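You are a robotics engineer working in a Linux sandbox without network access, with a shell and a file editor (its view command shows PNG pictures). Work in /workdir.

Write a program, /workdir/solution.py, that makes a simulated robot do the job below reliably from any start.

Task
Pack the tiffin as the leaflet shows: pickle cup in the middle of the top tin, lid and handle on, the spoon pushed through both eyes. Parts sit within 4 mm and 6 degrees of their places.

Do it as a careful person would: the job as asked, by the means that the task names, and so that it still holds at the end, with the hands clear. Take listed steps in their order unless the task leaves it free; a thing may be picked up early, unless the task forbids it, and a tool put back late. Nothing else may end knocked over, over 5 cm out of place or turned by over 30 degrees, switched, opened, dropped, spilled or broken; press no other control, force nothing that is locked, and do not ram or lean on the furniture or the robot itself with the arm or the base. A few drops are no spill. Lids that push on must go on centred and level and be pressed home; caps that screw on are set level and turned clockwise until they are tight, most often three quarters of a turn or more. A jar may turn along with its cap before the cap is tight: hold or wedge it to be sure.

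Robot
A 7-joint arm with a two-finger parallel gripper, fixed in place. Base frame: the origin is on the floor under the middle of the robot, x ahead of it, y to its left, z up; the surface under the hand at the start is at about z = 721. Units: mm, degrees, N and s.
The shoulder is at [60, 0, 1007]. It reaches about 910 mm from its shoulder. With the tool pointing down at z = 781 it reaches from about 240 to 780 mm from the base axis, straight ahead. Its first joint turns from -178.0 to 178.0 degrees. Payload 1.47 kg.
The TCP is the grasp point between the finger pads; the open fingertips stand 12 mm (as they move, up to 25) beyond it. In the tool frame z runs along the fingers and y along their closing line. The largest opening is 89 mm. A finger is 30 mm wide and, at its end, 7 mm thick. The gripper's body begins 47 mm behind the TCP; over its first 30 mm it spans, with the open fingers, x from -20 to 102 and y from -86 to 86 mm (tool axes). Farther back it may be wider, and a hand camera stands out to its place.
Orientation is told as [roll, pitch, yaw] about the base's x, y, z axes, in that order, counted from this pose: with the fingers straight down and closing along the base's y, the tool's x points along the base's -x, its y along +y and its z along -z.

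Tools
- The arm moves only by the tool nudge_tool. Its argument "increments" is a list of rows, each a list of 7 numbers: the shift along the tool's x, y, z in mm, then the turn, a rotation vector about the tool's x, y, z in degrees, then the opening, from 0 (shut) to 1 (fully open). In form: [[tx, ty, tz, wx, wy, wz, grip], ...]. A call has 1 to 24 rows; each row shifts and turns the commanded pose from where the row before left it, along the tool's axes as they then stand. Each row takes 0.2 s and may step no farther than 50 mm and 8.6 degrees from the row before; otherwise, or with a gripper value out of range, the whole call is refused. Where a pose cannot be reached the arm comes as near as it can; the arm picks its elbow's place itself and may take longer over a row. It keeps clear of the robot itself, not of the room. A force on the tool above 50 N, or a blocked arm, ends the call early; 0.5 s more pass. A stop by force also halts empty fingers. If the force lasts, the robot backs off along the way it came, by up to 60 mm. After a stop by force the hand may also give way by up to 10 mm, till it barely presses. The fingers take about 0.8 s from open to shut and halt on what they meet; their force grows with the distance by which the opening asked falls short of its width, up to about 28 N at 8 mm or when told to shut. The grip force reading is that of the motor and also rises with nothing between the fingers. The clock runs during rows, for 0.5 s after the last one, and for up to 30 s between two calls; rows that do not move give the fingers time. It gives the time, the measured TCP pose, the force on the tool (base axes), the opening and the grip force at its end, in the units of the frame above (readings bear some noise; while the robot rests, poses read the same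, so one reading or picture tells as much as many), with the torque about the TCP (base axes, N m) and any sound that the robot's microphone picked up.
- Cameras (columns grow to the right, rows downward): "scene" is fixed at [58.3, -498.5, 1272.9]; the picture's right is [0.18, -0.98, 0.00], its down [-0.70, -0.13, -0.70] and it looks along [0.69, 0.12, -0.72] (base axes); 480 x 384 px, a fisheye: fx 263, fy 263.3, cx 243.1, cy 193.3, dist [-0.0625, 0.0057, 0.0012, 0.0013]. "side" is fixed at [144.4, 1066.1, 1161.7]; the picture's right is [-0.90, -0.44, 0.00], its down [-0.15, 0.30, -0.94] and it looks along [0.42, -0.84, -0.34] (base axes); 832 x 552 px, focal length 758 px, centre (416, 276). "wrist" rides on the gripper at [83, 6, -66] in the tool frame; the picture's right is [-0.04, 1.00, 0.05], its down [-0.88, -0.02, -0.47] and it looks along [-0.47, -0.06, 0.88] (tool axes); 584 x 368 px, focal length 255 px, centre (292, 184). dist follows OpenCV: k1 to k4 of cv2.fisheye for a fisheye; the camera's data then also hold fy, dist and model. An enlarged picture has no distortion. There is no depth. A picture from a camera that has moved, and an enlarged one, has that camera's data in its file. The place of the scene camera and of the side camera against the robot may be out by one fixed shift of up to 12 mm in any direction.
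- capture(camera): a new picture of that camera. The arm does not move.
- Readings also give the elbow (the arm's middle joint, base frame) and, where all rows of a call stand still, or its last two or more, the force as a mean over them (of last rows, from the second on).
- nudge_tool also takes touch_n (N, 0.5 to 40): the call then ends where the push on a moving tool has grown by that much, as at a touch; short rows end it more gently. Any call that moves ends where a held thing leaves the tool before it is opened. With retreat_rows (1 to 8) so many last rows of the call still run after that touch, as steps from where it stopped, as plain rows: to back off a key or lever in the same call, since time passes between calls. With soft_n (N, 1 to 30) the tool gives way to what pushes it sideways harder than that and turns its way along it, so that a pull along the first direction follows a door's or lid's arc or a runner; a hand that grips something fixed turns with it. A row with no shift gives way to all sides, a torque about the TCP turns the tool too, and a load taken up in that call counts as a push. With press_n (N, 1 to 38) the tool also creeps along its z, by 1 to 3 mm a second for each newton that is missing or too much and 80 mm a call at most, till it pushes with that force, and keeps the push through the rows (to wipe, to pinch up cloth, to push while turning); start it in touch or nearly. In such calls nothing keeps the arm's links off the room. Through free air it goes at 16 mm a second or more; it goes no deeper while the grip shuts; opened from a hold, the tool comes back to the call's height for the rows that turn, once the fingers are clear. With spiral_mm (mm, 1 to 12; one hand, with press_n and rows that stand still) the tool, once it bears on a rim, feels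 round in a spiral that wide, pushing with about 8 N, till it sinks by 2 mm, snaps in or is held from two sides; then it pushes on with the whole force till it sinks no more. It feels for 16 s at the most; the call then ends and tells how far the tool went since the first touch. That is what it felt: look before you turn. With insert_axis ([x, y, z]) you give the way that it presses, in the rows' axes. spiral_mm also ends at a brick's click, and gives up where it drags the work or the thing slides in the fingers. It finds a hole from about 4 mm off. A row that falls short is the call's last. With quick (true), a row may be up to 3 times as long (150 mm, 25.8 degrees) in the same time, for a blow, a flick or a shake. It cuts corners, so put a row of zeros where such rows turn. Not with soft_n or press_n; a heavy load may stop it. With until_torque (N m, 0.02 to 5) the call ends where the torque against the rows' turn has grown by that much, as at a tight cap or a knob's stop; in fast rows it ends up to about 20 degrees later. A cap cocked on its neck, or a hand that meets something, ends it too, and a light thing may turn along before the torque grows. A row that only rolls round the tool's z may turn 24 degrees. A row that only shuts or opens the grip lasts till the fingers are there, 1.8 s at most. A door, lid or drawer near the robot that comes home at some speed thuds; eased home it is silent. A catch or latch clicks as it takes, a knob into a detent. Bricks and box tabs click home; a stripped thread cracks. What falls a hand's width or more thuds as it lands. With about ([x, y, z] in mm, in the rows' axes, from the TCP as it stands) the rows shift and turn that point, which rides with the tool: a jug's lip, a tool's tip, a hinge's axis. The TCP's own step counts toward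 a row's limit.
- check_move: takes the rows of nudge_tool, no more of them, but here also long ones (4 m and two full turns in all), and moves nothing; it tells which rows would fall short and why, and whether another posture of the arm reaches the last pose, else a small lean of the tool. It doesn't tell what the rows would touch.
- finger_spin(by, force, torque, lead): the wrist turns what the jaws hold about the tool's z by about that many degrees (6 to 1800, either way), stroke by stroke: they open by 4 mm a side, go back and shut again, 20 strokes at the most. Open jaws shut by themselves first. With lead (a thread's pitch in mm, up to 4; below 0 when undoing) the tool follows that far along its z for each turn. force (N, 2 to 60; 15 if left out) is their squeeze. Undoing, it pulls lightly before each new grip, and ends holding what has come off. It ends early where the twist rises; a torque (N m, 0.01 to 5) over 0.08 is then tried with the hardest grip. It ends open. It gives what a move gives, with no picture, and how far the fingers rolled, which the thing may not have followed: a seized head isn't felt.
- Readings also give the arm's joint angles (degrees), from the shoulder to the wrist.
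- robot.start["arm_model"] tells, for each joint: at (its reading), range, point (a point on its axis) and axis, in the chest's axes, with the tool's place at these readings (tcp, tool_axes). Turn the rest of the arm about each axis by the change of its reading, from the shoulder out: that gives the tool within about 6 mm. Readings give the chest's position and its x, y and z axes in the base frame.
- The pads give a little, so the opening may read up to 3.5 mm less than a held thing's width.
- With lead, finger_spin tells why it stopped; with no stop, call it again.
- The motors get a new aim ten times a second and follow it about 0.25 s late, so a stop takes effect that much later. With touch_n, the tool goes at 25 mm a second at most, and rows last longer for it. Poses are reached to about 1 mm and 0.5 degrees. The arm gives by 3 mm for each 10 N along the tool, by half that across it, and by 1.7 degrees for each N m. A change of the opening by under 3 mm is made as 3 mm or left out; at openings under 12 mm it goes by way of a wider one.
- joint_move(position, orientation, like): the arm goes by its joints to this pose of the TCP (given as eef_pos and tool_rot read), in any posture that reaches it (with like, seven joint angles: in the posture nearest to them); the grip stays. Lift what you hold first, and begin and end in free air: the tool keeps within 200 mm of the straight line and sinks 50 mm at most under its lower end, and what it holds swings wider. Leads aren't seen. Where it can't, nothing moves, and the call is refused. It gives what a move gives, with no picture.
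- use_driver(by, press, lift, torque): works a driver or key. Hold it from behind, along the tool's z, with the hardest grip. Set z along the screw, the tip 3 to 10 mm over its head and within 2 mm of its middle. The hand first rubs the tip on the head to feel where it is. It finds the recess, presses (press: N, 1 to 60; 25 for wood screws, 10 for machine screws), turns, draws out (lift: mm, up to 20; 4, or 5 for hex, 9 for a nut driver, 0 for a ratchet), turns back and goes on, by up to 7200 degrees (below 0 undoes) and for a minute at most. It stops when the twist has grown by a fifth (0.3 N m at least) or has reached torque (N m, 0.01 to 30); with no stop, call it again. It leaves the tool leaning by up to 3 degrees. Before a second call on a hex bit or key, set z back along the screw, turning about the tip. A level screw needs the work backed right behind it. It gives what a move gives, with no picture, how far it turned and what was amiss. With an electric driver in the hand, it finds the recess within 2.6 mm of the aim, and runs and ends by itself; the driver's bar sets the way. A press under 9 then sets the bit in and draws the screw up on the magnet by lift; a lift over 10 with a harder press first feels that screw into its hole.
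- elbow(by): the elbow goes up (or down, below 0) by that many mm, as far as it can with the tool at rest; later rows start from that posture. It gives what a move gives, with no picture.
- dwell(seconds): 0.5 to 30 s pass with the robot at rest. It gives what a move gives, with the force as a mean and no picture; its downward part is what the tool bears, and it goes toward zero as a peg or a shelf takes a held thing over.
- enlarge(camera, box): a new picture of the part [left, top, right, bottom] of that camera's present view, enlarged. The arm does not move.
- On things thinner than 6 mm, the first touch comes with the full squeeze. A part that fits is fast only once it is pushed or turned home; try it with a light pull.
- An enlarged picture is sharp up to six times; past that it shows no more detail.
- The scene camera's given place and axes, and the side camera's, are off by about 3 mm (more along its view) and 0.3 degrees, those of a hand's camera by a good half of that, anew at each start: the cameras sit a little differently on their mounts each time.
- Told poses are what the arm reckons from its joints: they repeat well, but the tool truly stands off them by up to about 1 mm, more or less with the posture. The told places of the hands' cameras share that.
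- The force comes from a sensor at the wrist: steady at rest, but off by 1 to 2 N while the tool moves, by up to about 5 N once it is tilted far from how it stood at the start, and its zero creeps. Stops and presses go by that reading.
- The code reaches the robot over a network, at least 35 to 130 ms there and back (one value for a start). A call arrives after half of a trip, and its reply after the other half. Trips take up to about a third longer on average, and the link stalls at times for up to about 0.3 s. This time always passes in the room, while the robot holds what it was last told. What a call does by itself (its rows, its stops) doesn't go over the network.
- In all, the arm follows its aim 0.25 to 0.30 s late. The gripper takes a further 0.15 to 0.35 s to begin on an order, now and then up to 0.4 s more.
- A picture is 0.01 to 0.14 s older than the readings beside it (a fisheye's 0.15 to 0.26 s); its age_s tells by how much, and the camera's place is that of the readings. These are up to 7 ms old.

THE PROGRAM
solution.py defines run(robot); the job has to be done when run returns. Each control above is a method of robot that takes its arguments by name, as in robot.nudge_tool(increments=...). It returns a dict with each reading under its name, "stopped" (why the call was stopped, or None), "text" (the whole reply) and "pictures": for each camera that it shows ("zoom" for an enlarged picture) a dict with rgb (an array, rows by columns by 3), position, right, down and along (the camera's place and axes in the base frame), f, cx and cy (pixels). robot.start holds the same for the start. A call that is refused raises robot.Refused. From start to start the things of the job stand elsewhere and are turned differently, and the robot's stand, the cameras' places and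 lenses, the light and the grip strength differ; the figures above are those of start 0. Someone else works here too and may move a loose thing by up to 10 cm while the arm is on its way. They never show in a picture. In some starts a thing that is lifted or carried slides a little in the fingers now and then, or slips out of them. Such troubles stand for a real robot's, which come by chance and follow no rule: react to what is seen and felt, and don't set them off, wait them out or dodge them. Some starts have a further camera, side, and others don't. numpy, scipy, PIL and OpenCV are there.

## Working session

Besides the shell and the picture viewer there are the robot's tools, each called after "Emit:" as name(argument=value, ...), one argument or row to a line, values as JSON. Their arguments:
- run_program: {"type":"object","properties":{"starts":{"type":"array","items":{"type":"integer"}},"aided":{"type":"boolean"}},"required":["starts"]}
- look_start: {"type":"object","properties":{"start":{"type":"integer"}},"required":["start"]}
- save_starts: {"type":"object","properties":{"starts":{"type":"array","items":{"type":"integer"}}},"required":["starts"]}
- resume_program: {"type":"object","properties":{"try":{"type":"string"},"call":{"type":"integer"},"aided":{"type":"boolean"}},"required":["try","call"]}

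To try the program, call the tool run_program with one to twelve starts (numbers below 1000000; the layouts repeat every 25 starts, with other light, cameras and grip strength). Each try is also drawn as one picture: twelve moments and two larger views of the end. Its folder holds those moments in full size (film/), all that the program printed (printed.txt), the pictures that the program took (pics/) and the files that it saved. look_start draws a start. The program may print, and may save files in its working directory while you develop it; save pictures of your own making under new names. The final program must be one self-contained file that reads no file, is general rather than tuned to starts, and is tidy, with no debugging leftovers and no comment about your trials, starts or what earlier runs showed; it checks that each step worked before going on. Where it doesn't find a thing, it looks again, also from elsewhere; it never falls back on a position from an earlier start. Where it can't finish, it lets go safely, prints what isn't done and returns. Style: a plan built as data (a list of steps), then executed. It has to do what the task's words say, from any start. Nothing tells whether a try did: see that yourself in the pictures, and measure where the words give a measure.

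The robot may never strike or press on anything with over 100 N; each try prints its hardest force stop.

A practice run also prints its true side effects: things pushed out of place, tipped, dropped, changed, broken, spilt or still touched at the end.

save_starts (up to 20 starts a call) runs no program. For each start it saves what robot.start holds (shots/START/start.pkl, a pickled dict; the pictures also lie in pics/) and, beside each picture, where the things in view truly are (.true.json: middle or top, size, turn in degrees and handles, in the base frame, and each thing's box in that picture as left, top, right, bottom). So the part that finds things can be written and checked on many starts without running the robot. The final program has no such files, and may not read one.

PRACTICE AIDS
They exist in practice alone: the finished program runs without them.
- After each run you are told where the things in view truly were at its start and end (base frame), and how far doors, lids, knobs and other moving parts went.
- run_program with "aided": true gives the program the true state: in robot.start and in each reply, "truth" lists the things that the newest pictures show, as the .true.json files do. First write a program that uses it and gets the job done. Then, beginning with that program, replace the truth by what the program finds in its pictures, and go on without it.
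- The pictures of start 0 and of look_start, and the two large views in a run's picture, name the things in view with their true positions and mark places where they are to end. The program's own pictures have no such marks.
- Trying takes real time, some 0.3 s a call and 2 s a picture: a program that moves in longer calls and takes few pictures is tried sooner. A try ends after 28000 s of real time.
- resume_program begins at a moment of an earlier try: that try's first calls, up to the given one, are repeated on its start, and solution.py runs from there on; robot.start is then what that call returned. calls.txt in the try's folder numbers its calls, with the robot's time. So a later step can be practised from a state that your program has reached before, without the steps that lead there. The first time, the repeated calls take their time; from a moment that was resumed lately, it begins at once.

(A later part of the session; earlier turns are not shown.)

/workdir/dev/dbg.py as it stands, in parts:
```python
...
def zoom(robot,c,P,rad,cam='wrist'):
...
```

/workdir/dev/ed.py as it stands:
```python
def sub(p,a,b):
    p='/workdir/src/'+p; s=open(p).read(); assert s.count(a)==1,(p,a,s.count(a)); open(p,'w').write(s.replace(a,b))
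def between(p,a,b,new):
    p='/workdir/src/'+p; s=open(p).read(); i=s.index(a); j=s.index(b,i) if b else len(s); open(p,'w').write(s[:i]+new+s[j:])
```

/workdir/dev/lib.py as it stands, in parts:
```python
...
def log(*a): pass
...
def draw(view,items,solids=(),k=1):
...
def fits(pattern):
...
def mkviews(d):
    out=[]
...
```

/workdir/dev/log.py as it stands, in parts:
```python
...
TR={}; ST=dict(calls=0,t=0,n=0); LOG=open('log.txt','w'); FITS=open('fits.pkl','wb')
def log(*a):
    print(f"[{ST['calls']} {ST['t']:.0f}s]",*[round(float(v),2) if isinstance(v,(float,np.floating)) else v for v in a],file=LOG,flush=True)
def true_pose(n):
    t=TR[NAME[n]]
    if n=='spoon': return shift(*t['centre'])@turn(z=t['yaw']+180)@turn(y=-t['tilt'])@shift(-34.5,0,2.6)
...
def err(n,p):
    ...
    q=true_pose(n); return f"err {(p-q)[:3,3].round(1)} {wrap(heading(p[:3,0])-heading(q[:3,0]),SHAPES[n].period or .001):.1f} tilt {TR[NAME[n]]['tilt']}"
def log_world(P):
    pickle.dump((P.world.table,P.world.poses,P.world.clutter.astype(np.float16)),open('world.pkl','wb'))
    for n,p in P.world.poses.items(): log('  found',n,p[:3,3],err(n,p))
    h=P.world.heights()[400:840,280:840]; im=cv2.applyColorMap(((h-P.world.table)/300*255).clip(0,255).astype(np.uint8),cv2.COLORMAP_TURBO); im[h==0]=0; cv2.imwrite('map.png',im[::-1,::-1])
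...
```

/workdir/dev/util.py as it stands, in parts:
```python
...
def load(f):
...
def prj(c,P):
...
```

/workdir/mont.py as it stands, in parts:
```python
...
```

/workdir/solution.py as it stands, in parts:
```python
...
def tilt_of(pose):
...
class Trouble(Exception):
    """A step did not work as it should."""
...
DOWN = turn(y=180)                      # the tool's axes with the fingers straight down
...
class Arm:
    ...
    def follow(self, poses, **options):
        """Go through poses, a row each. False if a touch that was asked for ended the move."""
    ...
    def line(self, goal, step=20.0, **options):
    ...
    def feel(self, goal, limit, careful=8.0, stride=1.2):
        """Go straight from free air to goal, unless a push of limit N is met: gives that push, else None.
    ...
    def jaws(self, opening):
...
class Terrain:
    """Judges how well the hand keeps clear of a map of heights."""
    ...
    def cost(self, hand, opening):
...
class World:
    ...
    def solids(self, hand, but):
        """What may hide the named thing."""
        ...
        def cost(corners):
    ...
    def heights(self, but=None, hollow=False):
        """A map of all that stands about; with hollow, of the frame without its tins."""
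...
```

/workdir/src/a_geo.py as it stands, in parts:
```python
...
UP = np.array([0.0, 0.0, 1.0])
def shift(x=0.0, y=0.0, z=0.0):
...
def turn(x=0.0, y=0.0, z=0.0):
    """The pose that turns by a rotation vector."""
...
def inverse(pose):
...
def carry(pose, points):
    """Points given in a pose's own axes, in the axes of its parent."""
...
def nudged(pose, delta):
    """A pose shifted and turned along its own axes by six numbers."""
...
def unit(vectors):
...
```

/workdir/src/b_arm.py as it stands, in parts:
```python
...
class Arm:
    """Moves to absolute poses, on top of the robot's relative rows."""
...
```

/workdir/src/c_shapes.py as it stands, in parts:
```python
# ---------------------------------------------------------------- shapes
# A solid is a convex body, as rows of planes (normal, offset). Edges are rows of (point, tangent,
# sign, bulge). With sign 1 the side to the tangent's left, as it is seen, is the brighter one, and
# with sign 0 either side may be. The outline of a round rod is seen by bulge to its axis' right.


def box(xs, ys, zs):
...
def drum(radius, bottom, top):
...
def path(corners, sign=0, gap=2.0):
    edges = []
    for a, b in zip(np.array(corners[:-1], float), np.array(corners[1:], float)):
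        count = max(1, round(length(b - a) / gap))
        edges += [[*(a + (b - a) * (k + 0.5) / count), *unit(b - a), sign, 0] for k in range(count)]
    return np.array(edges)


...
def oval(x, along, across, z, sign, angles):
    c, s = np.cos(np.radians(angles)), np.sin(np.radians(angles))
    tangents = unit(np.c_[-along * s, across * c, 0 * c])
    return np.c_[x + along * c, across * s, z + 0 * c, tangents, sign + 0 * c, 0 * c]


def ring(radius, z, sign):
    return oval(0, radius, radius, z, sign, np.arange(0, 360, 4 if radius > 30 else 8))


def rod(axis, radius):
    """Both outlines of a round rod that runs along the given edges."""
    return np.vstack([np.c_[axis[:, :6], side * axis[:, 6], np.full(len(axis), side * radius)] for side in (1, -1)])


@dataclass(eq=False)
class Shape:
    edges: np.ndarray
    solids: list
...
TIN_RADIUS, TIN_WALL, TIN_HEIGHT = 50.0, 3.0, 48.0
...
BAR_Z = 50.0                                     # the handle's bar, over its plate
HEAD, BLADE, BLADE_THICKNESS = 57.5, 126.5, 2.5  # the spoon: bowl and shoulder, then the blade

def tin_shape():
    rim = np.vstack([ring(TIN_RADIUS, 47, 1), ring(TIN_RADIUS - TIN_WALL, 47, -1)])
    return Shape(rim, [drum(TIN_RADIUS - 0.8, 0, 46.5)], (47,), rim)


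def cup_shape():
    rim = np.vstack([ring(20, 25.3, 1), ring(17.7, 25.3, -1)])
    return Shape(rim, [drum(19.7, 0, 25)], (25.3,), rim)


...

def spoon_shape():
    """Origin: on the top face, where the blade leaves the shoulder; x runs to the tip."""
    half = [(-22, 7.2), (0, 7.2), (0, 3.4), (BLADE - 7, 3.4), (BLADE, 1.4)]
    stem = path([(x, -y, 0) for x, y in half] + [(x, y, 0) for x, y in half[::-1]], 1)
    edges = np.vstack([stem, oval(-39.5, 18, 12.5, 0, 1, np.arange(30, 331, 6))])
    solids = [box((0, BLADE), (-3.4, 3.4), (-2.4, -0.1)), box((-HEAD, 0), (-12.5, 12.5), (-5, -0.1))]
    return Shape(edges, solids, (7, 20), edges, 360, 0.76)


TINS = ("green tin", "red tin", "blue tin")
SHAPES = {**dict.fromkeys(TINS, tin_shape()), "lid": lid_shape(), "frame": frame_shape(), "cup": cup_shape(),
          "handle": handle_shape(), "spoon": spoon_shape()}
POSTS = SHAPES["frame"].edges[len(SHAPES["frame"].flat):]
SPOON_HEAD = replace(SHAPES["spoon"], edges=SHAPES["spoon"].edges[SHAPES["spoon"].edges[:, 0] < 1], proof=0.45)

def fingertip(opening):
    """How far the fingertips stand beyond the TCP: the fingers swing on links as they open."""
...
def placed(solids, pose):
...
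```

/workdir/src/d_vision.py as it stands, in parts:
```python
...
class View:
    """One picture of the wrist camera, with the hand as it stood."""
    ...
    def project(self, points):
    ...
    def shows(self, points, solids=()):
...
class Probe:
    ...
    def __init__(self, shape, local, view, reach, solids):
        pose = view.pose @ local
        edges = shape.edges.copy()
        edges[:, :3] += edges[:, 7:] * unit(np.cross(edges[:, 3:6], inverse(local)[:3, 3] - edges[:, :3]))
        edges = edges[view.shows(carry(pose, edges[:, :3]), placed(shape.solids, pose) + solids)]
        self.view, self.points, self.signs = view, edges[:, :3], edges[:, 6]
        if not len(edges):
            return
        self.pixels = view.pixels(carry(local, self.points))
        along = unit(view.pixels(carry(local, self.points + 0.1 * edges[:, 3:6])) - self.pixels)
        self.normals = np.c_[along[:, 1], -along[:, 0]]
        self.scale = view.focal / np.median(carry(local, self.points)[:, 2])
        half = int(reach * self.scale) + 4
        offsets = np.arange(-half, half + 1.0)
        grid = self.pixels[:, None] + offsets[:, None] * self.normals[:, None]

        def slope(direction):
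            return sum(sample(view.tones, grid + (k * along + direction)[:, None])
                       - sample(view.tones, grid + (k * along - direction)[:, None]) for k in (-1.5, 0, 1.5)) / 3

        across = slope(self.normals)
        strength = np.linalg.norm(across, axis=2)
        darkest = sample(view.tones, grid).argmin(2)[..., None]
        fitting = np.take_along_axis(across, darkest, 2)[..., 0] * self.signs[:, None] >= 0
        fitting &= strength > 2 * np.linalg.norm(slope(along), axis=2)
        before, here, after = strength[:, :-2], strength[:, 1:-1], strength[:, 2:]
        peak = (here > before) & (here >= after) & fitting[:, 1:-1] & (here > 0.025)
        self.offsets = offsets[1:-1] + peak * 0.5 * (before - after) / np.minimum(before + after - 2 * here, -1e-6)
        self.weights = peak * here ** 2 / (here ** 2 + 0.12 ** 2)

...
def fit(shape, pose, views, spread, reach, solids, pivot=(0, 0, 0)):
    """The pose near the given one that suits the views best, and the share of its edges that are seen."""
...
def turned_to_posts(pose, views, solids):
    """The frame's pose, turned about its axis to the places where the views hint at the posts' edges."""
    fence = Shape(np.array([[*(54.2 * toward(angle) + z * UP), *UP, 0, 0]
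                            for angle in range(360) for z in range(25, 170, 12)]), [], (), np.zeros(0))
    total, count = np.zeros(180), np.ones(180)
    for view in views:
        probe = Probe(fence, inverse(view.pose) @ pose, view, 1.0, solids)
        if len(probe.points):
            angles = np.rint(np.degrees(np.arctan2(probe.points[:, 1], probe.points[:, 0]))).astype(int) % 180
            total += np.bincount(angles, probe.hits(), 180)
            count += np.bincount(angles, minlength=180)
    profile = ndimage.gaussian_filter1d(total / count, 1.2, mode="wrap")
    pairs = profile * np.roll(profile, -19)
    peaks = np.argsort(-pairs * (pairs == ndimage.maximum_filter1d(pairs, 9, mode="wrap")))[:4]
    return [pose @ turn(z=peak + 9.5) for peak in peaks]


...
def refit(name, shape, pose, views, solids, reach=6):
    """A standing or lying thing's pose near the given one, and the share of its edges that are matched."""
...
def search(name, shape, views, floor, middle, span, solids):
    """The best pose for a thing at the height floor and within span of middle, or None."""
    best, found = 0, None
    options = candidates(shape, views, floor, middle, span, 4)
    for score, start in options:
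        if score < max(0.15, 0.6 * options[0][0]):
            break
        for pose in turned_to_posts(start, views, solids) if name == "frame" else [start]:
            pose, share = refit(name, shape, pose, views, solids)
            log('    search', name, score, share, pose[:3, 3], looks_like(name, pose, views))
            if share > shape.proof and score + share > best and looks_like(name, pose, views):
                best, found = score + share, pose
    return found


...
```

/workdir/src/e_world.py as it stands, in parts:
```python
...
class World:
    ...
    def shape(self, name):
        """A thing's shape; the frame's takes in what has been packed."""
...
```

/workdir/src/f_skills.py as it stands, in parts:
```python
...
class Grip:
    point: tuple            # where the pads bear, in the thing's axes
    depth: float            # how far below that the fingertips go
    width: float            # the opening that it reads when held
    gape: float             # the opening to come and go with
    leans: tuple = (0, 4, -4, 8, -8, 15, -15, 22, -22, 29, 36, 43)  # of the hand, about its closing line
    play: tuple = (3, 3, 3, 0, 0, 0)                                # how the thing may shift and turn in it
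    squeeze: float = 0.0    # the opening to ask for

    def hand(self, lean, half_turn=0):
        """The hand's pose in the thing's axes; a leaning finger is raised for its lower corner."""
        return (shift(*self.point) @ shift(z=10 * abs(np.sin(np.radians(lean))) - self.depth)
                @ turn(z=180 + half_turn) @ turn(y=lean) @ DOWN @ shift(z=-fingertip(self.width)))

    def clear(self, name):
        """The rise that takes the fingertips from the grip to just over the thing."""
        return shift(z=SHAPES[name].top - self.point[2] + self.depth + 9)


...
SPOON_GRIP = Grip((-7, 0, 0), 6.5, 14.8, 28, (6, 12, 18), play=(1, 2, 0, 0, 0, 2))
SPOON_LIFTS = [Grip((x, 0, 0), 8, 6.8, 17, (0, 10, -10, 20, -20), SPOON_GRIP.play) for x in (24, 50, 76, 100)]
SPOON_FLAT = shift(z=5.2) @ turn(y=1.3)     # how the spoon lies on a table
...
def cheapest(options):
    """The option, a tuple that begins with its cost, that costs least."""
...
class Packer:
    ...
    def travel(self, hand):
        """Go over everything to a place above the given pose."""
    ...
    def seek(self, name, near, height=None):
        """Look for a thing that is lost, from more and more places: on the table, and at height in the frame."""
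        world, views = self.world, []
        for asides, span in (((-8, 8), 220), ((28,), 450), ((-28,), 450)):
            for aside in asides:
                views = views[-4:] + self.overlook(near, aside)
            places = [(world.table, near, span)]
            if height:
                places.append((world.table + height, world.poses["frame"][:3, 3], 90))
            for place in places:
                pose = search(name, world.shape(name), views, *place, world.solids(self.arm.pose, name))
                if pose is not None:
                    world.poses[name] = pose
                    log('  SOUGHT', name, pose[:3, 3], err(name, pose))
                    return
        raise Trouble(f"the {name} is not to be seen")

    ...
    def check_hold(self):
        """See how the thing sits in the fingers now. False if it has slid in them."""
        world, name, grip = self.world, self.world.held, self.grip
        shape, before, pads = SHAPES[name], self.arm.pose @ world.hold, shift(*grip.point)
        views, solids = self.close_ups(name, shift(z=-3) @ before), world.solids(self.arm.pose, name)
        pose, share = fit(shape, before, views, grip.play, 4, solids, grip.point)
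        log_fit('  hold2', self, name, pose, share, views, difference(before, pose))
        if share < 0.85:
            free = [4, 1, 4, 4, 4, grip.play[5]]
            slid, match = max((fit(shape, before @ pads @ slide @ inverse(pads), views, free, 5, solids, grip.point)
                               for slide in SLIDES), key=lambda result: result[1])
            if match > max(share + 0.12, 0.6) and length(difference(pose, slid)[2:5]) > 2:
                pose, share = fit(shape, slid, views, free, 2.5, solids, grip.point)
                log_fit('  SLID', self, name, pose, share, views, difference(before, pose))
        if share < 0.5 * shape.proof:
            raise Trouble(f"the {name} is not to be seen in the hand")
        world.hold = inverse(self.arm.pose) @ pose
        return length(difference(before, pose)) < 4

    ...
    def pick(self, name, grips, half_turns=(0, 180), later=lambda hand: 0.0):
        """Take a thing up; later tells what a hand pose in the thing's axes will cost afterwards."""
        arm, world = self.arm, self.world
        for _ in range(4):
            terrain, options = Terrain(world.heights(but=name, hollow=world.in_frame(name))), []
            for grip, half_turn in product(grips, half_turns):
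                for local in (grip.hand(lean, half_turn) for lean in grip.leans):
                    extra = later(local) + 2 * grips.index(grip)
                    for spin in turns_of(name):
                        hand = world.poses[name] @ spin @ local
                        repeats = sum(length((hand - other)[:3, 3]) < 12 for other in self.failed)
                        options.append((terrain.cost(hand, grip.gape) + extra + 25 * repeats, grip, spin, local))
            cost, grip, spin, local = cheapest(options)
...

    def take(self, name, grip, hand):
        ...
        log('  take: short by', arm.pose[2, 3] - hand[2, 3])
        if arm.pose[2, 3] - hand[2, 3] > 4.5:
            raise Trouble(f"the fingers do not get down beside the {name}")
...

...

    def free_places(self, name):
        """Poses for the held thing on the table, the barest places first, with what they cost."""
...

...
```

View /tmp/m.png

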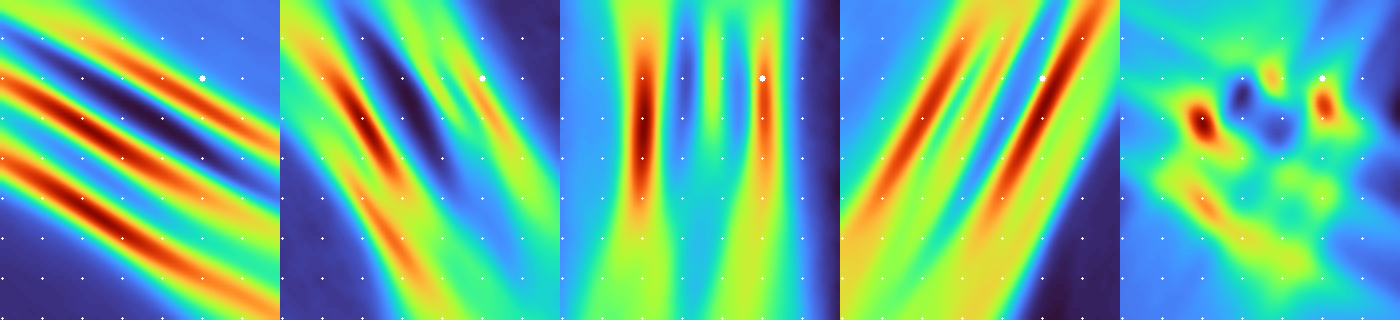

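```bash
cd /workdir/dev && python3 - <<'E'
from ed import *
between('c_shapes.py','# A solid is a convex','\n\ndef box','''# A solid is a convex body, as rows of planes (normal, offset). Edges are rows of (point, tangent,
# sign, bulge, wall). With sign 1 the side to the tangent's left, as it is seen, is the brighter
# one; with sign 0 either may be. The outline of a rod is seen by bulge to the right of its axis.
# An edge with a wall lies that far down one that faces to the tangent's right (below 0: left).
''')
sub('c_shapes.py','sign, 0] for','sign, 0, 0] for')
sub('c_shapes.py','sign + 0 * c, 0 * c]','sign + 0 * c, 0 * c, 0 * c]')
between('c_shapes.py','def ring(','def rod','''def ring(radius, z, sign, wall=0.0):
    edges = oval(0, radius, radius, z, sign, np.arange(0, 360, 4 if radius > 30 else 8))
    edges[:, 8] = wall
    return edges


''')
between('c_shapes.py','    return np.vstack([np.c_[axis','\n\n@dataclass','''    return np.vstack([np.c_[axis[:, :6], side * (axis[:, 6:] + [0, radius, 0])] for side in (1, -1)])
''')
sub('d_vision.py',"*UP, 0, 0]\n","*UP, 0, 0, 0]\n")
sub('e_world.py',"(0, 5))","(0, 6))")
between('d_vision.py','        pose = view.pose @ local\n','        self.view, self.points','''        pose, edges = view.pose @ local, shape.edges.copy()
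        to_eye = inverse(local)[:3, 3] - edges[:, :3]
        right = np.cross(edges[:, 3:6], to_eye)
        edges[:, :3] += edges[:, 7:8] * unit(right)
        wall_pixels = -edges[:, 8] * right[:, 2] * view.focal / (to_eye ** 2).sum(1)
        edges = edges[(edges[:, 8] == 0) | (wall_pixels > 3)]
        edges = edges[view.shows(carry(pose, edges[:, :3]), placed(shape.solids, pose) + solids)]
''')
E
cat > t12.py <<'E'
from lib import *
D=[d for d in fits('025') if d['name'] in TINS and d['tag'] in('track','hold2') and d['share']>.5]
for d in D: d['V']=mkviews(d)
T=SHAPES[TINS[0]]
def test(tag,edges,two=True):
    sh=replace(T,edges=np.vstack(edges),solids=[drum(49.2,0,44.5)]); rng=np.random.default_rng(0); out={'track':[],'hold2':[]}
    for d in D:
        R=[]
        for k in range(5):
            hold=d['tag']=='hold2'; p=d['pose']@shift(*rng.uniform(-2,2,3)*[1,1,hold])
            if hold:
                q,s=fit(sh,p,d['V'],[3,3,3,0,0,0],4,d['solids'])
                if two: q,s=fit(sh,q,d['V'],[3,3,3,0,0,0],2.5,d['solids'])
            else: q,s=refit(d['name'],sh,p,d['V'],d['solids'])
            R.append([*(carry(q,24*UP)-d['truth']['centre']),s])
        R=np.array(R); out[d['tag']].append([R[:,3].mean(),R[:,3].min(),np.linalg.norm(R[:,:3]-np.median(R[:,:3],0),axis=1).max(),np.linalg.norm(R[:,:2],axis=1).mean(),R[:,2].mean()])
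    for k,o in out.items(): o=np.array(o); print(tag,k,len(o),'mean',o.mean(0),'min share',o[:,1].min().round(2),'scatter>.7',(o[:,2]>.7).sum(),'max',o[:,2].max().round(1))
test('old',[T.edges],False)
top=[ring(50,47.25,1),ring(47.05,46.85,-1)]; paint=[ring(50,45,1,2.2),ring(47.1,44.75,-1,-2.2)]
test('paint',top+paint); test('ridge',top+paint+[ring(48.75,48,0)])
top0=[ring(50.1,47.25,0),ring(47.,46.85,0)]
test('unsigned',top0+paint); test('unsigned ridge',top0+paint+[ring(48.75,48,0)])
E
time python3 t12.py
```

```text
old track 33 mean [ 0.89  0.89  0.01  0.9  -0.29] min share 0.63 scatter>.7 0 max 0.1
old hold2 47 mean [0.85 0.84 0.46 1.01 0.47] min share 0.69 scatter>.7 6 max 8.3
paint track 33 mean [ 0.88  0.88  0.    0.91 -0.29] min share 0.63 scatter>.7 0 max 0.0
paint hold2 47 mean [0.87 0.87 0.02 0.77 0.17] min share 0.73 scatter>.7 0 max 0.3
ridge track 33 mean [ 0.85  0.85  0.    0.93 -0.29] min share 0.63 scatter>.7 0 max 0.0
ridge hold2 47 mean [0.88 0.88 0.01 0.79 0.17] min share 0.76 scatter>.7 0 max 0.1
unsigned track 33 mean [ 0.89  0.89  0.    0.92 -0.29] min share 0.7 scatter>.7 0 max 0.1
unsigned hold2 47 mean [0.93 0.93 0.01 0.75 0.19] min share 0.85 scatter>.7 0 max 0.1
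unsigned ridge track 33 mean [ 0.86  0.86  0.    0.92 -0.29] min share 0.71 scatter>.7 0 max 0.0
unsigned ridge hold2 47 mean [0.93 0.93 0.04 0.78 0.16] min share 0.84 scatter>.7 1 max 1.3
real	1m3.722s
user	1m1.846s
sys	0m0.199s
```

```bash
cd /workdir/dev && python3 - <<'E'
from ed import *
between('c_shapes.py','    return Shape(rim, [drum(TIN_RADIUS','\n\ndef cup_shape','''    paint = [ring(TIN_RADIUS, 44.9, 1, 2.2), ring(TIN_RADIUS - TIN_WALL, 44.8, -1, -2.2)]
    return Shape(np.vstack([rim, *paint]), [drum(TIN_RADIUS - 0.8, 0, 44.7)], (47,), rim)
''')
sub('c_shapes.py','ring(TIN_RADIUS, 47, 1), ring(TIN_RADIUS - TIN_WALL, 47, -1)','ring(TIN_RADIUS, 47.2, 1), ring(TIN_RADIUS - TIN_WALL, 46.8, -1)')
sub('f_skills.py','''        pose, share = fit(shape, before, views, grip.play, 4, solids, grip.point)
''','''        pose, share = fit(shape, before, views, grip.play, 4, solids, grip.point)
        pose, share = fit(shape, pose, views, grip.play, 2.5, solids, grip.point)
''')
E
cd ..; ./lg 025_start10 "spoon off" "spoon thr" "convey" | cut -c1-130 | head -34; ./lg 025_start14 "spoon off" "spoon thr" | grep -E "take|pick|hold" | head; grep -h "take: short" runs/025*/log.txt | awk '{printf "%s ",$NF}'
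```

```text
[581 743s] STEP spoon off its rest
[593 751s] pick spoon cost 0.45 (24, 0, 0) [ 19.02 451.79 761.28 -21.53 0.37 0.67] 378.68
[606 761s] track spoon 1.0 [-0.1 0.23 0.21 0.22 -0.65 0.01] err [-0.5 0.4 0.3] -0.4 tilt 0 f48.jpg
[612 775s] track spoon 0.95 [-0.36 -0.23 0. 0. 0. 0.04] err [-0.6 -0. 0.3] -0.4 tilt 0 f49.jpg
[618 783s] take: short by 5.44
[618 783s] TROUBLE the fingers do not get down beside the spoon
[618 783s] STEP spoon off its rest
[630 794s] pick spoon cost 2.46 (50, 0, 0) [ 20.13 475.47 761.83 -20.46 0.81 0.13] 400.05
[643 803s] track spoon 0.99 [-0.03 0.32 -0.22 0.14 0.23 -0.1 ] err [-0.5 -0.3 0.1] 0.5 tilt 0 f50.jpg
[649 818s] track spoon 0.93 [-0.27 -0.13 -0. -0. -0. -0.11] err [-0.6 -0.5 0.1] 0.4 tilt 0 f51.jpg
[656 827s] take: short by 6.59
[656 827s] TROUBLE the fingers do not get down beside the spoon
[656 827s] STEP spoon off its rest
[668 838s] pick spoon cost 4.48 (76, 0, 0) [ 21.15 499.74 761.37 -19.23 0.87 0.38] 425.4
[681 848s] track spoon 1.0 [ 0.56 0.09 0.7 0.14 -0.26 0.17] err [-0.2 -0.1 0.8] 0.6 tilt 0 f52.jpg
[687 862s] track spoon 0.99 [ 0.13 0.09 0. -0. 0. -0.21] err [-0.2 0. 0.8] 0.3 tilt 0 f53.jpg
[694 871s] take: short by 4.58
[694 871s] TROUBLE the fingers do not get down beside the spoon
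[694 871s] STEP spoon off its rest
[706 882s] pick spoon cost 6.52 (100, 0, 0) [ 22.05 523.02 762.5 -18.3 1.09 0.16] 447.74
[719 893s] track spoon 1.0 [-0.17 -0.03 -0.67 0.06 0.18 0.74] err [-0.7 0.4 0.1] 0.1 tilt 0 f54.jpg
[725 907s] track spoon 0.98 [-0.37 -0.11 0. 0. 0. -0.14] err [-0.9 0.1 0.1] -0.1 tilt 0 f55.jpg
[735 921s] take: short by 0.07
[736 922s] take: opening 6.7 25.7
[739 924s] hold2 spoon 0.23 [-0.4 0.09 0. 0. -0. 0.29] err [-0.2 -0.3 0.2] 0.2 tilt 0 f56.jpg
[739 924s] TROUBLE the spoon is not to be seen in the hand
[739 924s] STEP spoon off its rest
[740 926s] put aside spoon 22.38 [613.75 153.75 729.09] 6
[743 931s] hold2 spoon 0.17 [-0.23 0.2 0. 0. 0. 0.31] err [-0.9 0.1 2. ] 0.2 tilt 1 f57.jpg
[758 954s] advance [-1.85 -0.49 3.56] [-0.27 -0.41 5.2 ]
[761 958s] STEP spoon through both eyes
[594 776s] pick spoon cost 0.38 (24, 0, 0) [ 57.54 423.61 759.46 -24.66 -0.19 0.42] 349.42
[620 811s] take: short by 5.78
[632 822s] pick spoon cost 2.35 (50, 0, 0) [ 58.95 448.03 760.31 -23.28 0.19 0.32] 373.43
[656 854s] take: short by 17.86
[668 866s] pick spoon cost 4.42 (76, 0, 0) [ 60.22 470.49 759.53 -22.04 0.5 0.45] 396.46
[692 898s] take: short by 17.78
[704 909s] pick spoon cost 6.45 (100, 0, 0) [ 61.04 492.65 759.55 -21.11 0.64 0.44] 418.58
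[733 950s] take: short by 0.41
[734 952s] take: opening 6.7 27.8
[737 954s] hold2 spoon 0.33 [ 0.07 0.85 0. 0. 0. -0.13] err [ 1.1 -0.6 0.3] 0.8 tilt 0 f56.jpg
0.47 -0.03 0.47 -0.13 0.18 0.12 5.44 6.59 4.58 0.07 2.01 0.34 -0.56 0.24 0.52 -0.15 0.55 0.5 0.12 1.2 0.15 -0.39 0.05 0.05 0.24 0.86 0.26 0.42 1.47 0.71 0.21 -0.19 0.2 -0.13 0.67 5.78 17.86 17.78 0.41 1.35 0.04 -0.01 0.09 0.19 0.06 -0.1 
```

```bash
cd /workdir/runs && python3 ../mont.py /tmp/m.jpg 1 1168 025_start10/f49.jpg 025_start10/f56.jpg 025_start14/f49.jpg 025_start14/f56.jpg
```

```text
(no output)
```

View /tmp/m.jpg

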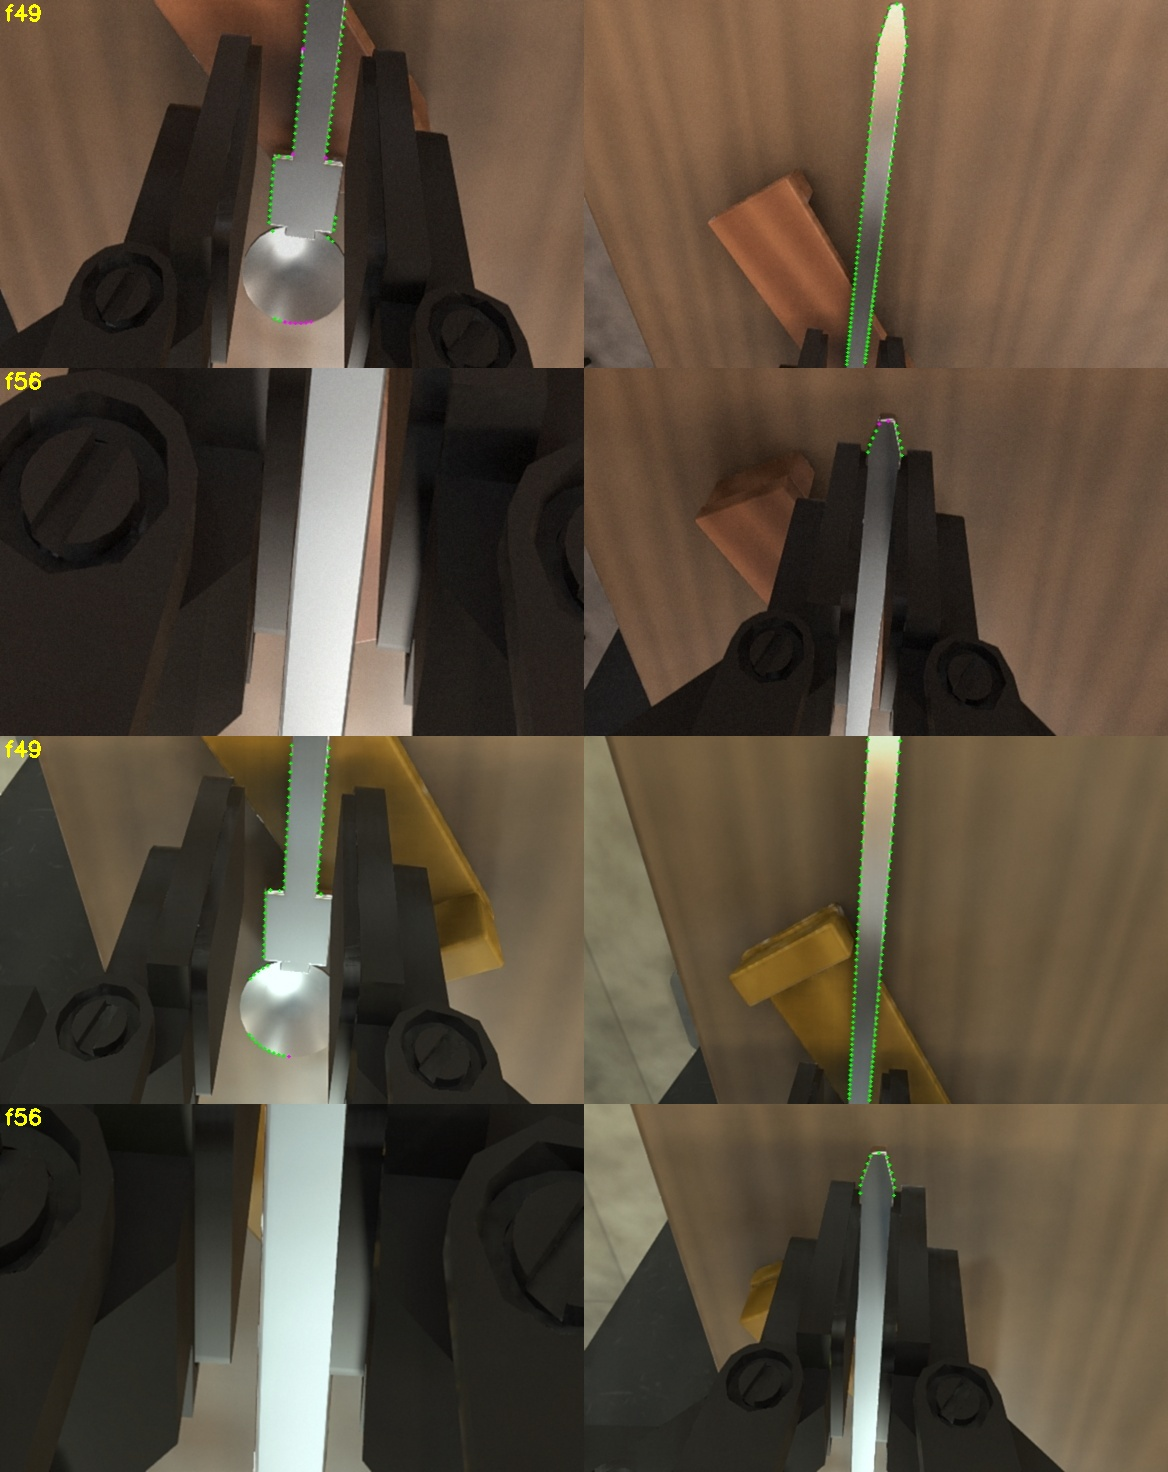

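```bash
cd /workdir/dev && python3 - <<'E'
from ed import *
sub('f_skills.py','''    squeeze: float = 0.0    # the opening to ask for
''','''    squeeze: float = 0.0    # the opening to ask for
    spare: float = 5.5      # how much of the depth it can do without
''')
sub('f_skills.py','(0, 10, -10, 20, -20), SPOON_GRIP.play) for','(0, 10, -10, 20, -20), play=(), spare=7.2) for')
sub('f_skills.py','hand[2, 3] > 4.5:','hand[2, 3] > grip.spare:')
sub('f_skills.py','''    play: tuple = (3, 3, 3, 0, 0, 0)                                # how the thing may shift and turn in it''','''    play: tuple = (3, 3, 3, 0, 0, 0)    # how the thing may be seen to shift and turn in it; empty if it is hidden''')
sub('f_skills.py','''        shape, before, pads = SHAPES''','''        if not grip.play:
            return True
        shape, before, pads = SHAPES''')
E
cat > t13.py <<'E'
from lib import *
ims=[]
for run in ('025_start7','021_start8'):
    T=pickle.load(open(f'/workdir/runs/{run}/TR.pkl','rb'))['tiffin handle']; print(T)
    fs=sorted(glob.glob(f'/workdir/runs/{run}/pics/*zoom.png'),key=lambda f:int(os.path.basename(f).split('_')[0]))[-16:]; k=0
    for f in fs:
        c=load(f); u,v=prj(c,np.array(T['centre'])).astype(int)
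        if 85<u<500 and 65<v<303 and k<3: k+=1; ims.append(cv2.resize(c['rgb'][v-65:v+65,u-85:u+85,::-1],None,fx=3,fy=3,interpolation=cv2.INTER_CUBIC))
while len(ims)%3: ims.append(ims[0]*0)
cv2.imwrite('/tmp/m.jpg',np.vstack([np.hstack(ims[k:k+3]) for k in range(0,len(ims),3)]))
E
python3 t13.py; cd ..; ./lg 025_start7 handle | head -12; python3 mont.py /tmp/m2.jpg 2 584 runs/025_start7/f4[4-7].jpg
```

```text
{'name': 'tiffin handle', 'centre': [386.0, 404.0, 731.0], 'size': [125.0, 30.0, 58.0], 'yaw': -68.0, 'tilt': 100, 'foot_top_z': [711.0, 750.0]}
{'name': 'tiffin handle', 'centre': [537.0, 217.0, 737.0], 'size': [125.0, 30.0, 58.0], 'yaw': 122.0, 'tilt': 100, 'foot_top_z': [717.0, 757.0]}
[510 686s] STEP handle over both posts
[511 687s] pick handle cost 1.68 (0, 0, 50.0) [ 49.48 547.88 771.8 -65.63 -0. 0. ] 472.03
[518 691s] track handle 0.98 [ 0.17 -0.33 0. 0. 0. -0. ] err [-1.2 0.2 -0.4] 0.1 tilt 0 f42.jpg
[522 701s] track handle 0.96 [ 0.62 0. 0. 0. 0. -0.06] err [-1. -0.4 -0.4] 0.0 tilt 0 f43.jpg
[532 717s] take: short by -0.1
[533 719s] take: opening 15.6 28.0
[535 721s] hold2 handle 0.52 [-2.98 0.45 0. 0.52 0. 0.12] err [-0.4 2.6 10.6] 0.2 tilt 0 f44.jpg
[535 721s] SLID handle 0.99 [ 0.21 -1.2 -11.03 -0.82 -0.73 0.05] err [-0.5 -1. -0.4] 0.1 tilt 0 f45.jpg
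[535 721s] convey [ 0. 84.86 202.97] [ 0. 0. 128. 131. 131. 131. 131.]
[536 723s] TROUBLE stopped in row 5: the held thing left the tool; the commanded pose is now the measured one
[536 723s] STEP handle over both posts
[537 724s] LOST handle 0.0 [416.48 412.91 789.88]
```

View /tmp/m.jpg

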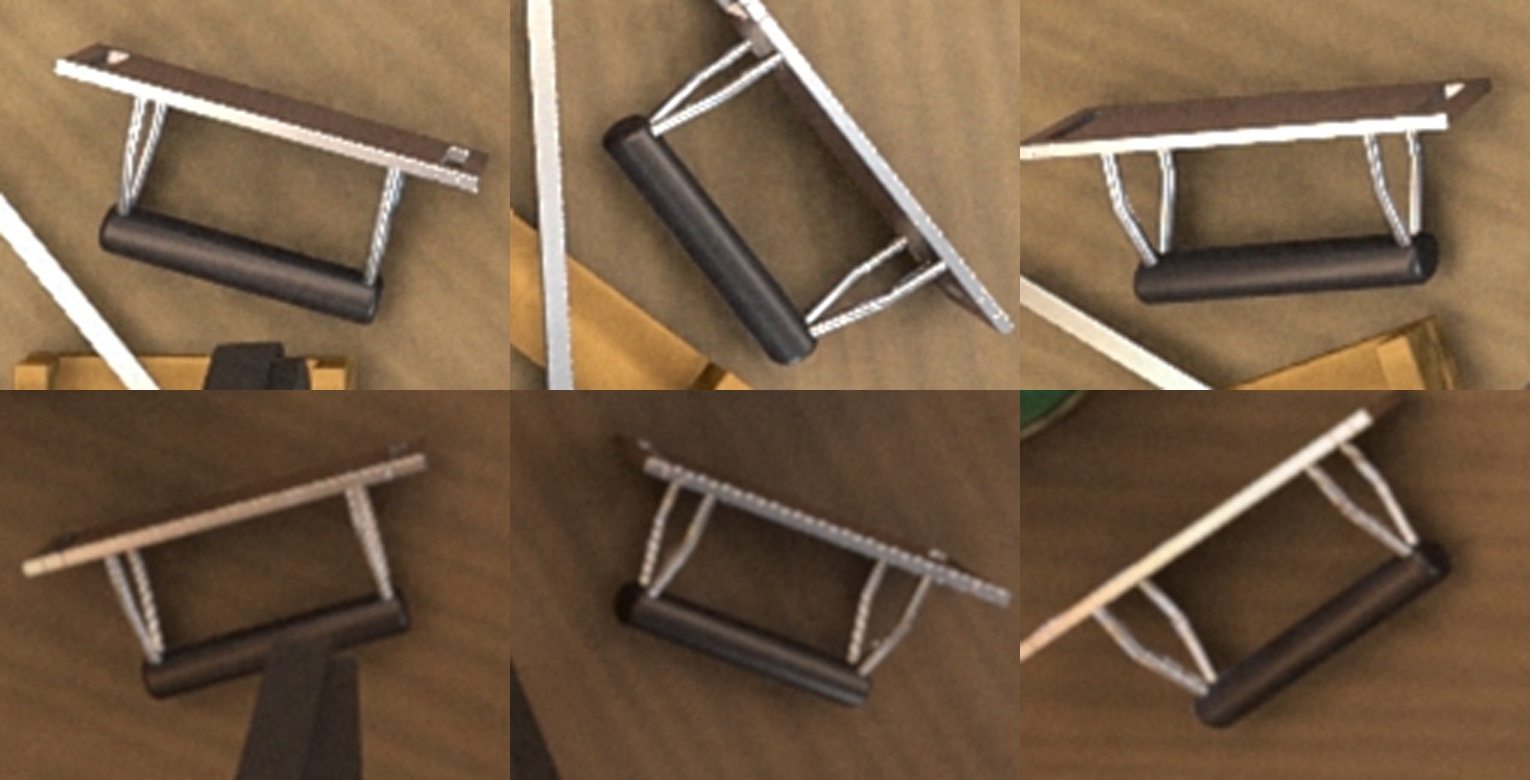

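View /tmp/m2.jpg

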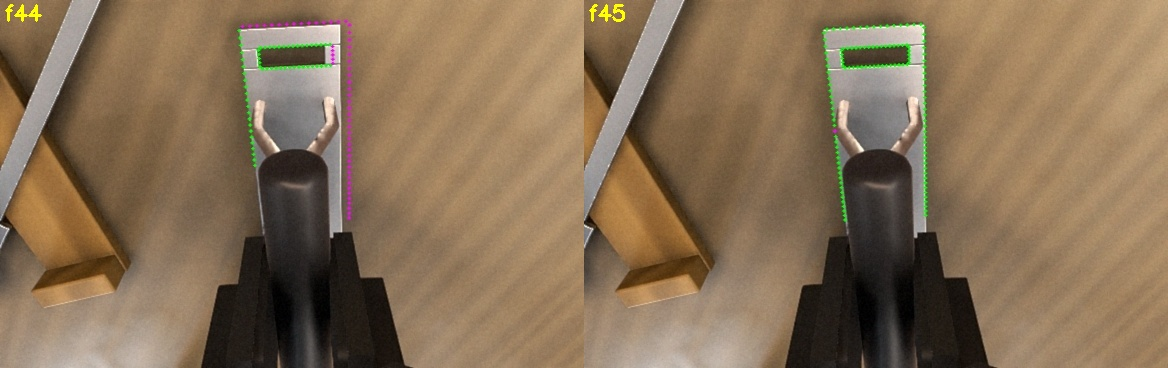

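```bash
cd /workdir/dev && python3 - <<'E'
from ed import *
sub('c_shapes.py','''def spoon_shape''','''def toppled_shape():
    """The handle on its side, in the axes of TOPPLED: the plate's upper edge, the upper wires and the bar."""
    strip = path([(-62.5, -15, 0), (62.5, -15, 0), (62.5, -15, 4), (-62.5, -15, 4), (-62.5, -15, 0)], 1)
    wires = [rod(path([(x, -10, 6), (x, -10, 26), (x, -3, 42)], 1), 1.7) for x in (-38, 38)]
    edges = np.vstack([strip, *wires, rod(path([(-42, 0, BAR_Z), (42, 0, BAR_Z)], -1), 8)])
    edges[:, :3], edges[:, 3:6] = carry(TOPPLED, edges[:, :3]), edges[:, 3:6] @ TOPPLED[:3, :3].T
    return Shape(edges, [], (28,), edges[edges[:, 2] > 15], 360, 0.66)


def spoon_shape''')
sub('c_shapes.py','''HEAD, BLADE,''','''TOPPLED = shift(0, -1.3, 15.5) @ turn(x=-99)     # the handle as it lies on its side, with the bar toward y
HEAD, BLADE,''')
sub('c_shapes.py','''SPOON_HEAD =''','''TOPPLED_HANDLE = toppled_shape()
SPOON_HEAD =''')
E
cat > t14.py <<'E'
from lib import *
import re
def runviews(run,sel):
    run='/workdir/runs/'+run; L=open(run+'/log.txt').read(); corr=nudged(np.eye(4),np.array(re.search(r'camera \[(.*?)\]',L).group(1).split(),float)); table=float(re.search(r'table ([\d.]+)',L).group(1))
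    fs=sorted(glob.glob(run+'/pics/*zoom.png'),key=lambda f:int(os.path.basename(f).split('_')[0]))[sel]
    st=pickle.load(open('/workdir/shots/%s/start.pkl'%(int(run.split('start')[1])%25),'rb'))
    class R: start=st
    a=Arm(R); mount=inverse(a.pose)@View(st['pictures']['wrist'],a.pose,88,np.eye(4)).told; V=[]
    for f in fs:
        c=load(f); v=View(c,np.eye(4),38,corr); V.append(View(c,v.told@inverse(mount),38,corr))
    return V,table
if __name__=='__main__':
  ims=[]
  for run in ('025_start7','021_start8'):
    T=pickle.load(open(f'/workdir/runs/{run}/TR.pkl','rb'))['tiffin handle']; V,table=runviews(run,slice(-16,-8))
    search.__globals__['log']=print
    p=search('handle',TOPPLED_HANDLE,V,table,np.array(T['centre']),220,[]); print(T,carry(p@TOPPLED,29*UP))
    for v in V:
        u,w=v.project(np.array(T['centre'])).astype(int)*3
        if 255<u<1500 and 195<w<909: ims.append(draw(v,[(TOPPLED_HANDLE,p)],k=3)[w-195:w+195,u-255:u+255])
  cv2.imwrite('/tmp/m.jpg',np.hstack(ims[:3]))
E
python3 t14.py
```

```text
    search handle 0.42084449529647827 0.9144654088050315 [410.78 414.24 719.84] True
    search handle 0.4187977910041809 0.45576539635658264 [404.83 412.51 719.63] True
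    search handle 0.38837283849716187 0.43032697493442995 [400.79 422.22 719.62] True
    search handle 0.3830019235610962 0.5958834598369698 [406.58 424.26 719.51] True
{'name': 'tiffin handle', 'centre': [386.0, 404.0, 731.0], 'size': [125.0, 30.0, 58.0], 'yaw': -68.0, 'tilt': 100, 'foot_top_z': [711.0, 750.0]} [385.55 403.69 730.8 ]
    search handle 0.4333527684211731 0.30742513382888015 [554.89 227.96 725.71] True
    search handle 0.4289971888065338 0.840064620355412 [560.43 230.56 726.05] True
    search handle 0.39106065034866333 0.2640844025830407 [547.38 240.15 725.65] True
    search handle 0.3853546380996704 0.5638205043357416 [554.79 239.68 725.68] True
{'name': 'tiffin handle', 'centre': [537.0, 217.0, 737.0], 'size': [125.0, 30.0, 58.0], 'yaw': 122.0, 'tilt': 100, 'foot_top_z': [717.0, 757.0]} [537.17 216.2  737.01]
```

View /tmp/m.jpg

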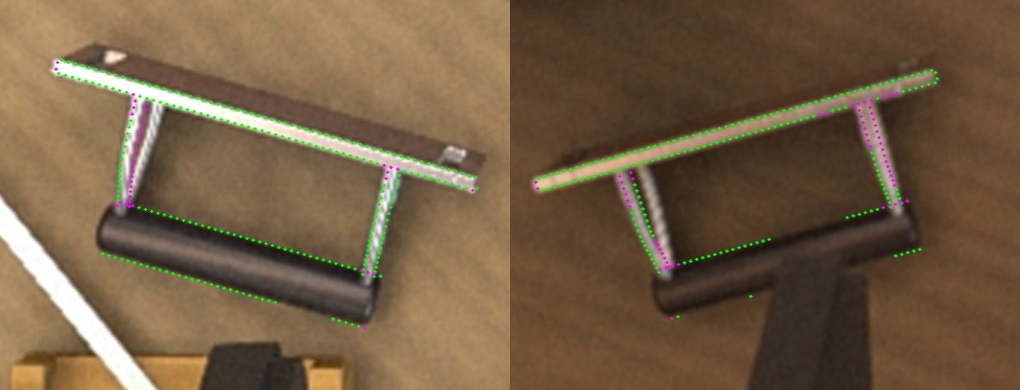

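```bash
cd /workdir/dev && python3 - <<'E'
from ed import *
sub('c_shapes.py','for x in (-38, 38)]','for x in (-38.5, 38.5)]')
sub('c_shapes.py','(42, 0, BAR_Z)], -1), 8)','(42, 0, BAR_Z)], -1), 7.5)')
between('f_skills.py','''            places = [(world.table, near, span)]''','''        raise Trouble(f"the {name} is not to be seen")''','''            guesses = [(np.eye(4), world.shape(name), world.table, near, span)]
            if height:
                guesses.insert(0, (np.eye(4), SHAPES[name], world.table + height, world.poses["frame"][:3, 3], 90))
            if name == "handle":
                guesses.append((TOPPLED, TOPPLED_HANDLE, world.table, near, span))
            for lie, shape, *place in guesses:
                pose = search(name, shape, views, *place, world.solids(self.arm.pose, name))
                if pose is not None:
                    world.poses[name] = pose @ lie
                    log('  SOUGHT', name, pose[:3, 3], err(name, pose))
                    return
''')
sub('f_skills.py','''    def free_places(self''','''    def stand_up(self):
        """Right the toppled handle: press on the upper edge of its plate and draw that away from the bar."""
        arm, world = self.arm, self.world
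        lying, terrain = world.poses["handle"] @ inverse(TOPPLED), Terrain(world.heights(but="handle"))
        hands = [lying @ shift(0, -2, 30 + fingertip(0)) @ turn(z=angle) @ DOWN for angle in (-90, 90)]
        _, hand = cheapest([(terrain.cost(shift(z=-25) @ hand, 0), hand) for hand in hands])
        away = shift(*-22 * lying[:3, 1])
        self.travel(hand)
        arm.jaws(0)
        if arm.feel(shift(z=-5) @ hand, 2, careful=12) is not None and arm.pose[2, 3] < hand[2, 3] + 5:
            log('  stand up', arm.pose[2, 3] - hand[2, 3])
            arm.line(away @ arm.aim, step=1, press_n=5)
            log('  stand up', arm.pose[2, 3] - hand[2, 3], arm.reply['text'])
            arm.follow([arm.aim] * 20, press_n=4)
            log('  stand up', arm.pose[2, 3] - hand[2, 3], arm.reply['contact_force'])
            arm.aim = arm.pose
            arm.line(shift(z=9) @ away @ arm.aim, step=2)
        self.seek("handle", lying[:3, 3])

    def free_places(self''')
sub('f_skills.py','''        for _ in range(4):
            terrain, options = Terrain(world.heights(but=name, hollow''','''        for _ in range(4):
            if tilt_of(world.poses[name]) > 60:
                self.stand_up()
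                continue
            terrain, options = Terrain(world.heights(but=name, hollow''')
sub('d_vision.py','views, floor, middle, span, 4)','views, floor, middle, span, 6)')
p='log.py'; s=open(p).read()
s=s.replace("""def log(*a):
""","""def log(*a):
    if a[0]=='STEP' and 'P' in ST:
        P=ST['P']; pickle.dump(({k:(v.astype(np.float16) if k in('clutter','area') else v) for k,v in vars(P.world).items() if k not in('clutter','area')},P.camera.correction,P.grip and vars(P.grip)),open(f"state{ST['calls']}.pkl",'wb'))
""").replace("""def log_world(P):
""","""def log_world(P):
    ST['P']=P; np.savez_compressed('maps.npz',clutter=P.world.clutter,area=P.world.area)
""").replace("""    pickle.dump((P.world.table,P.world.poses,P.world.clutter.astype(np.float16)),open('world.pkl','wb'))
""","")
open(p,'w').write(s)
E
cat > r2.py <<'E'

def _run(robot):
    P=Packer(robot); w=P.world
    w.table=719.7; w.poses={'frame':shift(444,219,719.7)@turn(z=-72)}
    P.seek('handle',np.array([416,412,790.]))
    P.stand_up()
    print(tilt_of(w.poses['handle']))
E
cd ..; grep camera runs/025_start7/log.txt; cat src/*.py dev/log.py dev/r2.py > solution.py
```

```text
[85 58s]   camera [-3.15  0.43  1.34  0.13  0.23 -0.08] table 718.28
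```

Emit:
resume_program(
  try="025_start7",
  call=538,
  aided=true,
)

```text
start 7: the program ran to its end; ended at 786 s after 39 calls; force stops 0; side effects: none; picture: runs/026_start7/film.png
truly, at the start (base frame, mm): tiffin frame middle [444.0, 219.0, 807.0], turned -72.0 degrees; green tiffin tin middle [563.0, 589.0, 743.0], turned 163.0 degrees; red tiffin tin middle [391.0, 570.0, 743.0], turned 11.0 degrees; blue tiffin tin middle [554.0, 309.0, 743.0], turned -13.0 degrees; pickle cup middle [597.0, 448.0, 732.0], turned -174.0 degrees; tiffin lid middle [320.0, 221.0, 732.0], turned -84.0 degrees; tiffin handle middle [417.0, 416.0, 748.0], turned -65.0 degrees; locking spoon middle [319.0, 396.0, 725.0], turned -102.0 degrees; spoon rest middle [321.0, 382.0, 728.0], turned -52.0 degrees
truly, at the end (base frame, mm): tiffin frame middle [444.0, 219.0, 807.0], turned -72.0 degrees; green tiffin tin middle [444.0, 220.0, 747.0], turned -50.0 degrees; red tiffin tin middle [445.0, 220.0, 789.0], turned 51.0 degrees; blue tiffin tin middle [445.0, 220.0, 831.0], turned 45.0 degrees; pickle cup middle [446.0, 219.0, 832.0], turned -152.0 degrees; tiffin lid middle [446.0, 220.0, 862.0], turned -146.0 degrees; tiffin handle middle [396.0, 410.0, 731.0], turned -71.0 degrees; locking spoon middle [319.0, 396.0, 725.0], turned -102.0 degrees; spoon rest middle [321.0, 382.0, 728.0], turned -52.0 degrees; stirring spoon middle [370.0, 728.0, 785.0], turned -56.0 degrees; stirring spoon middle [345.0, 765.0, 785.0], turned -56.0 degrees
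81.00000000000001
```

```bash
cd /workdir; grep -v -E "search|chest|elbow|joint" runs/026_start7/log.txt | cut -c1-200 | tail -26
```

```text
[2 729s]   travel lift 0.0
[7 732s]   travel lift 0.0
[12 735s]   SOUGHT handle [411.36 412.68 721.67] err [25.4  8.7 19.7] 0.6 tilt 100
[12 735s]   travel lift 0.0
[18 754s]       stride 10.8 [ 0.59  0.55 -1.57] [0.14 0.04 0.25]
[19 756s]       stride 9.6 [-0.01 -0.35 -1.37] [0.2  0.15 0.25]
[20 757s]       stride 8.4 [-0.01 -0.35 -0.27] [0.26 0.17 0.22]
[21 759s]       stride 7.2 [-0.71  0.45 -0.97] [0.34 0.03 0.18]
[22 760s]       stride 6.0 [-0.11  0.05 -0.77] [0.31 0.   0.13]
[23 762s]       stride 4.8 [-0.11 -0.15 -0.57] [ 0.3  -0.07  0.18]
[24 763s]       stride 3.6 [ 0.19  0.05 -0.27] [ 0.28 -0.02  0.47]
[25 765s]       stride 2.4 [0.49 0.25 0.73] [0.96 0.02 1.96]
[25 765s]   stand up -1.87
[26 770s]   stand up -3.67 time: 770.2
eef_pos: [434.1, 422.6, 772.5]
tool_rot: [0.1, -0.2, -157.4]
contact_force: [0.7, -1.4, 4.0]
moment: [0.03, 0.13, 0.04]
opening: 0.0
grasp_force: 22.0
[27 775s]   stand up -3.67 [0.7, -1.4, 4.0]
[29 781s]   travel lift 0.0
[34 783s]   travel lift 0.0
[39 786s]   SOUGHT handle [421.72 417.45 721.1 ] err [25.7  7.4 19.1] 0.5 tilt 100
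[39 786s] END cpu 5.92
```

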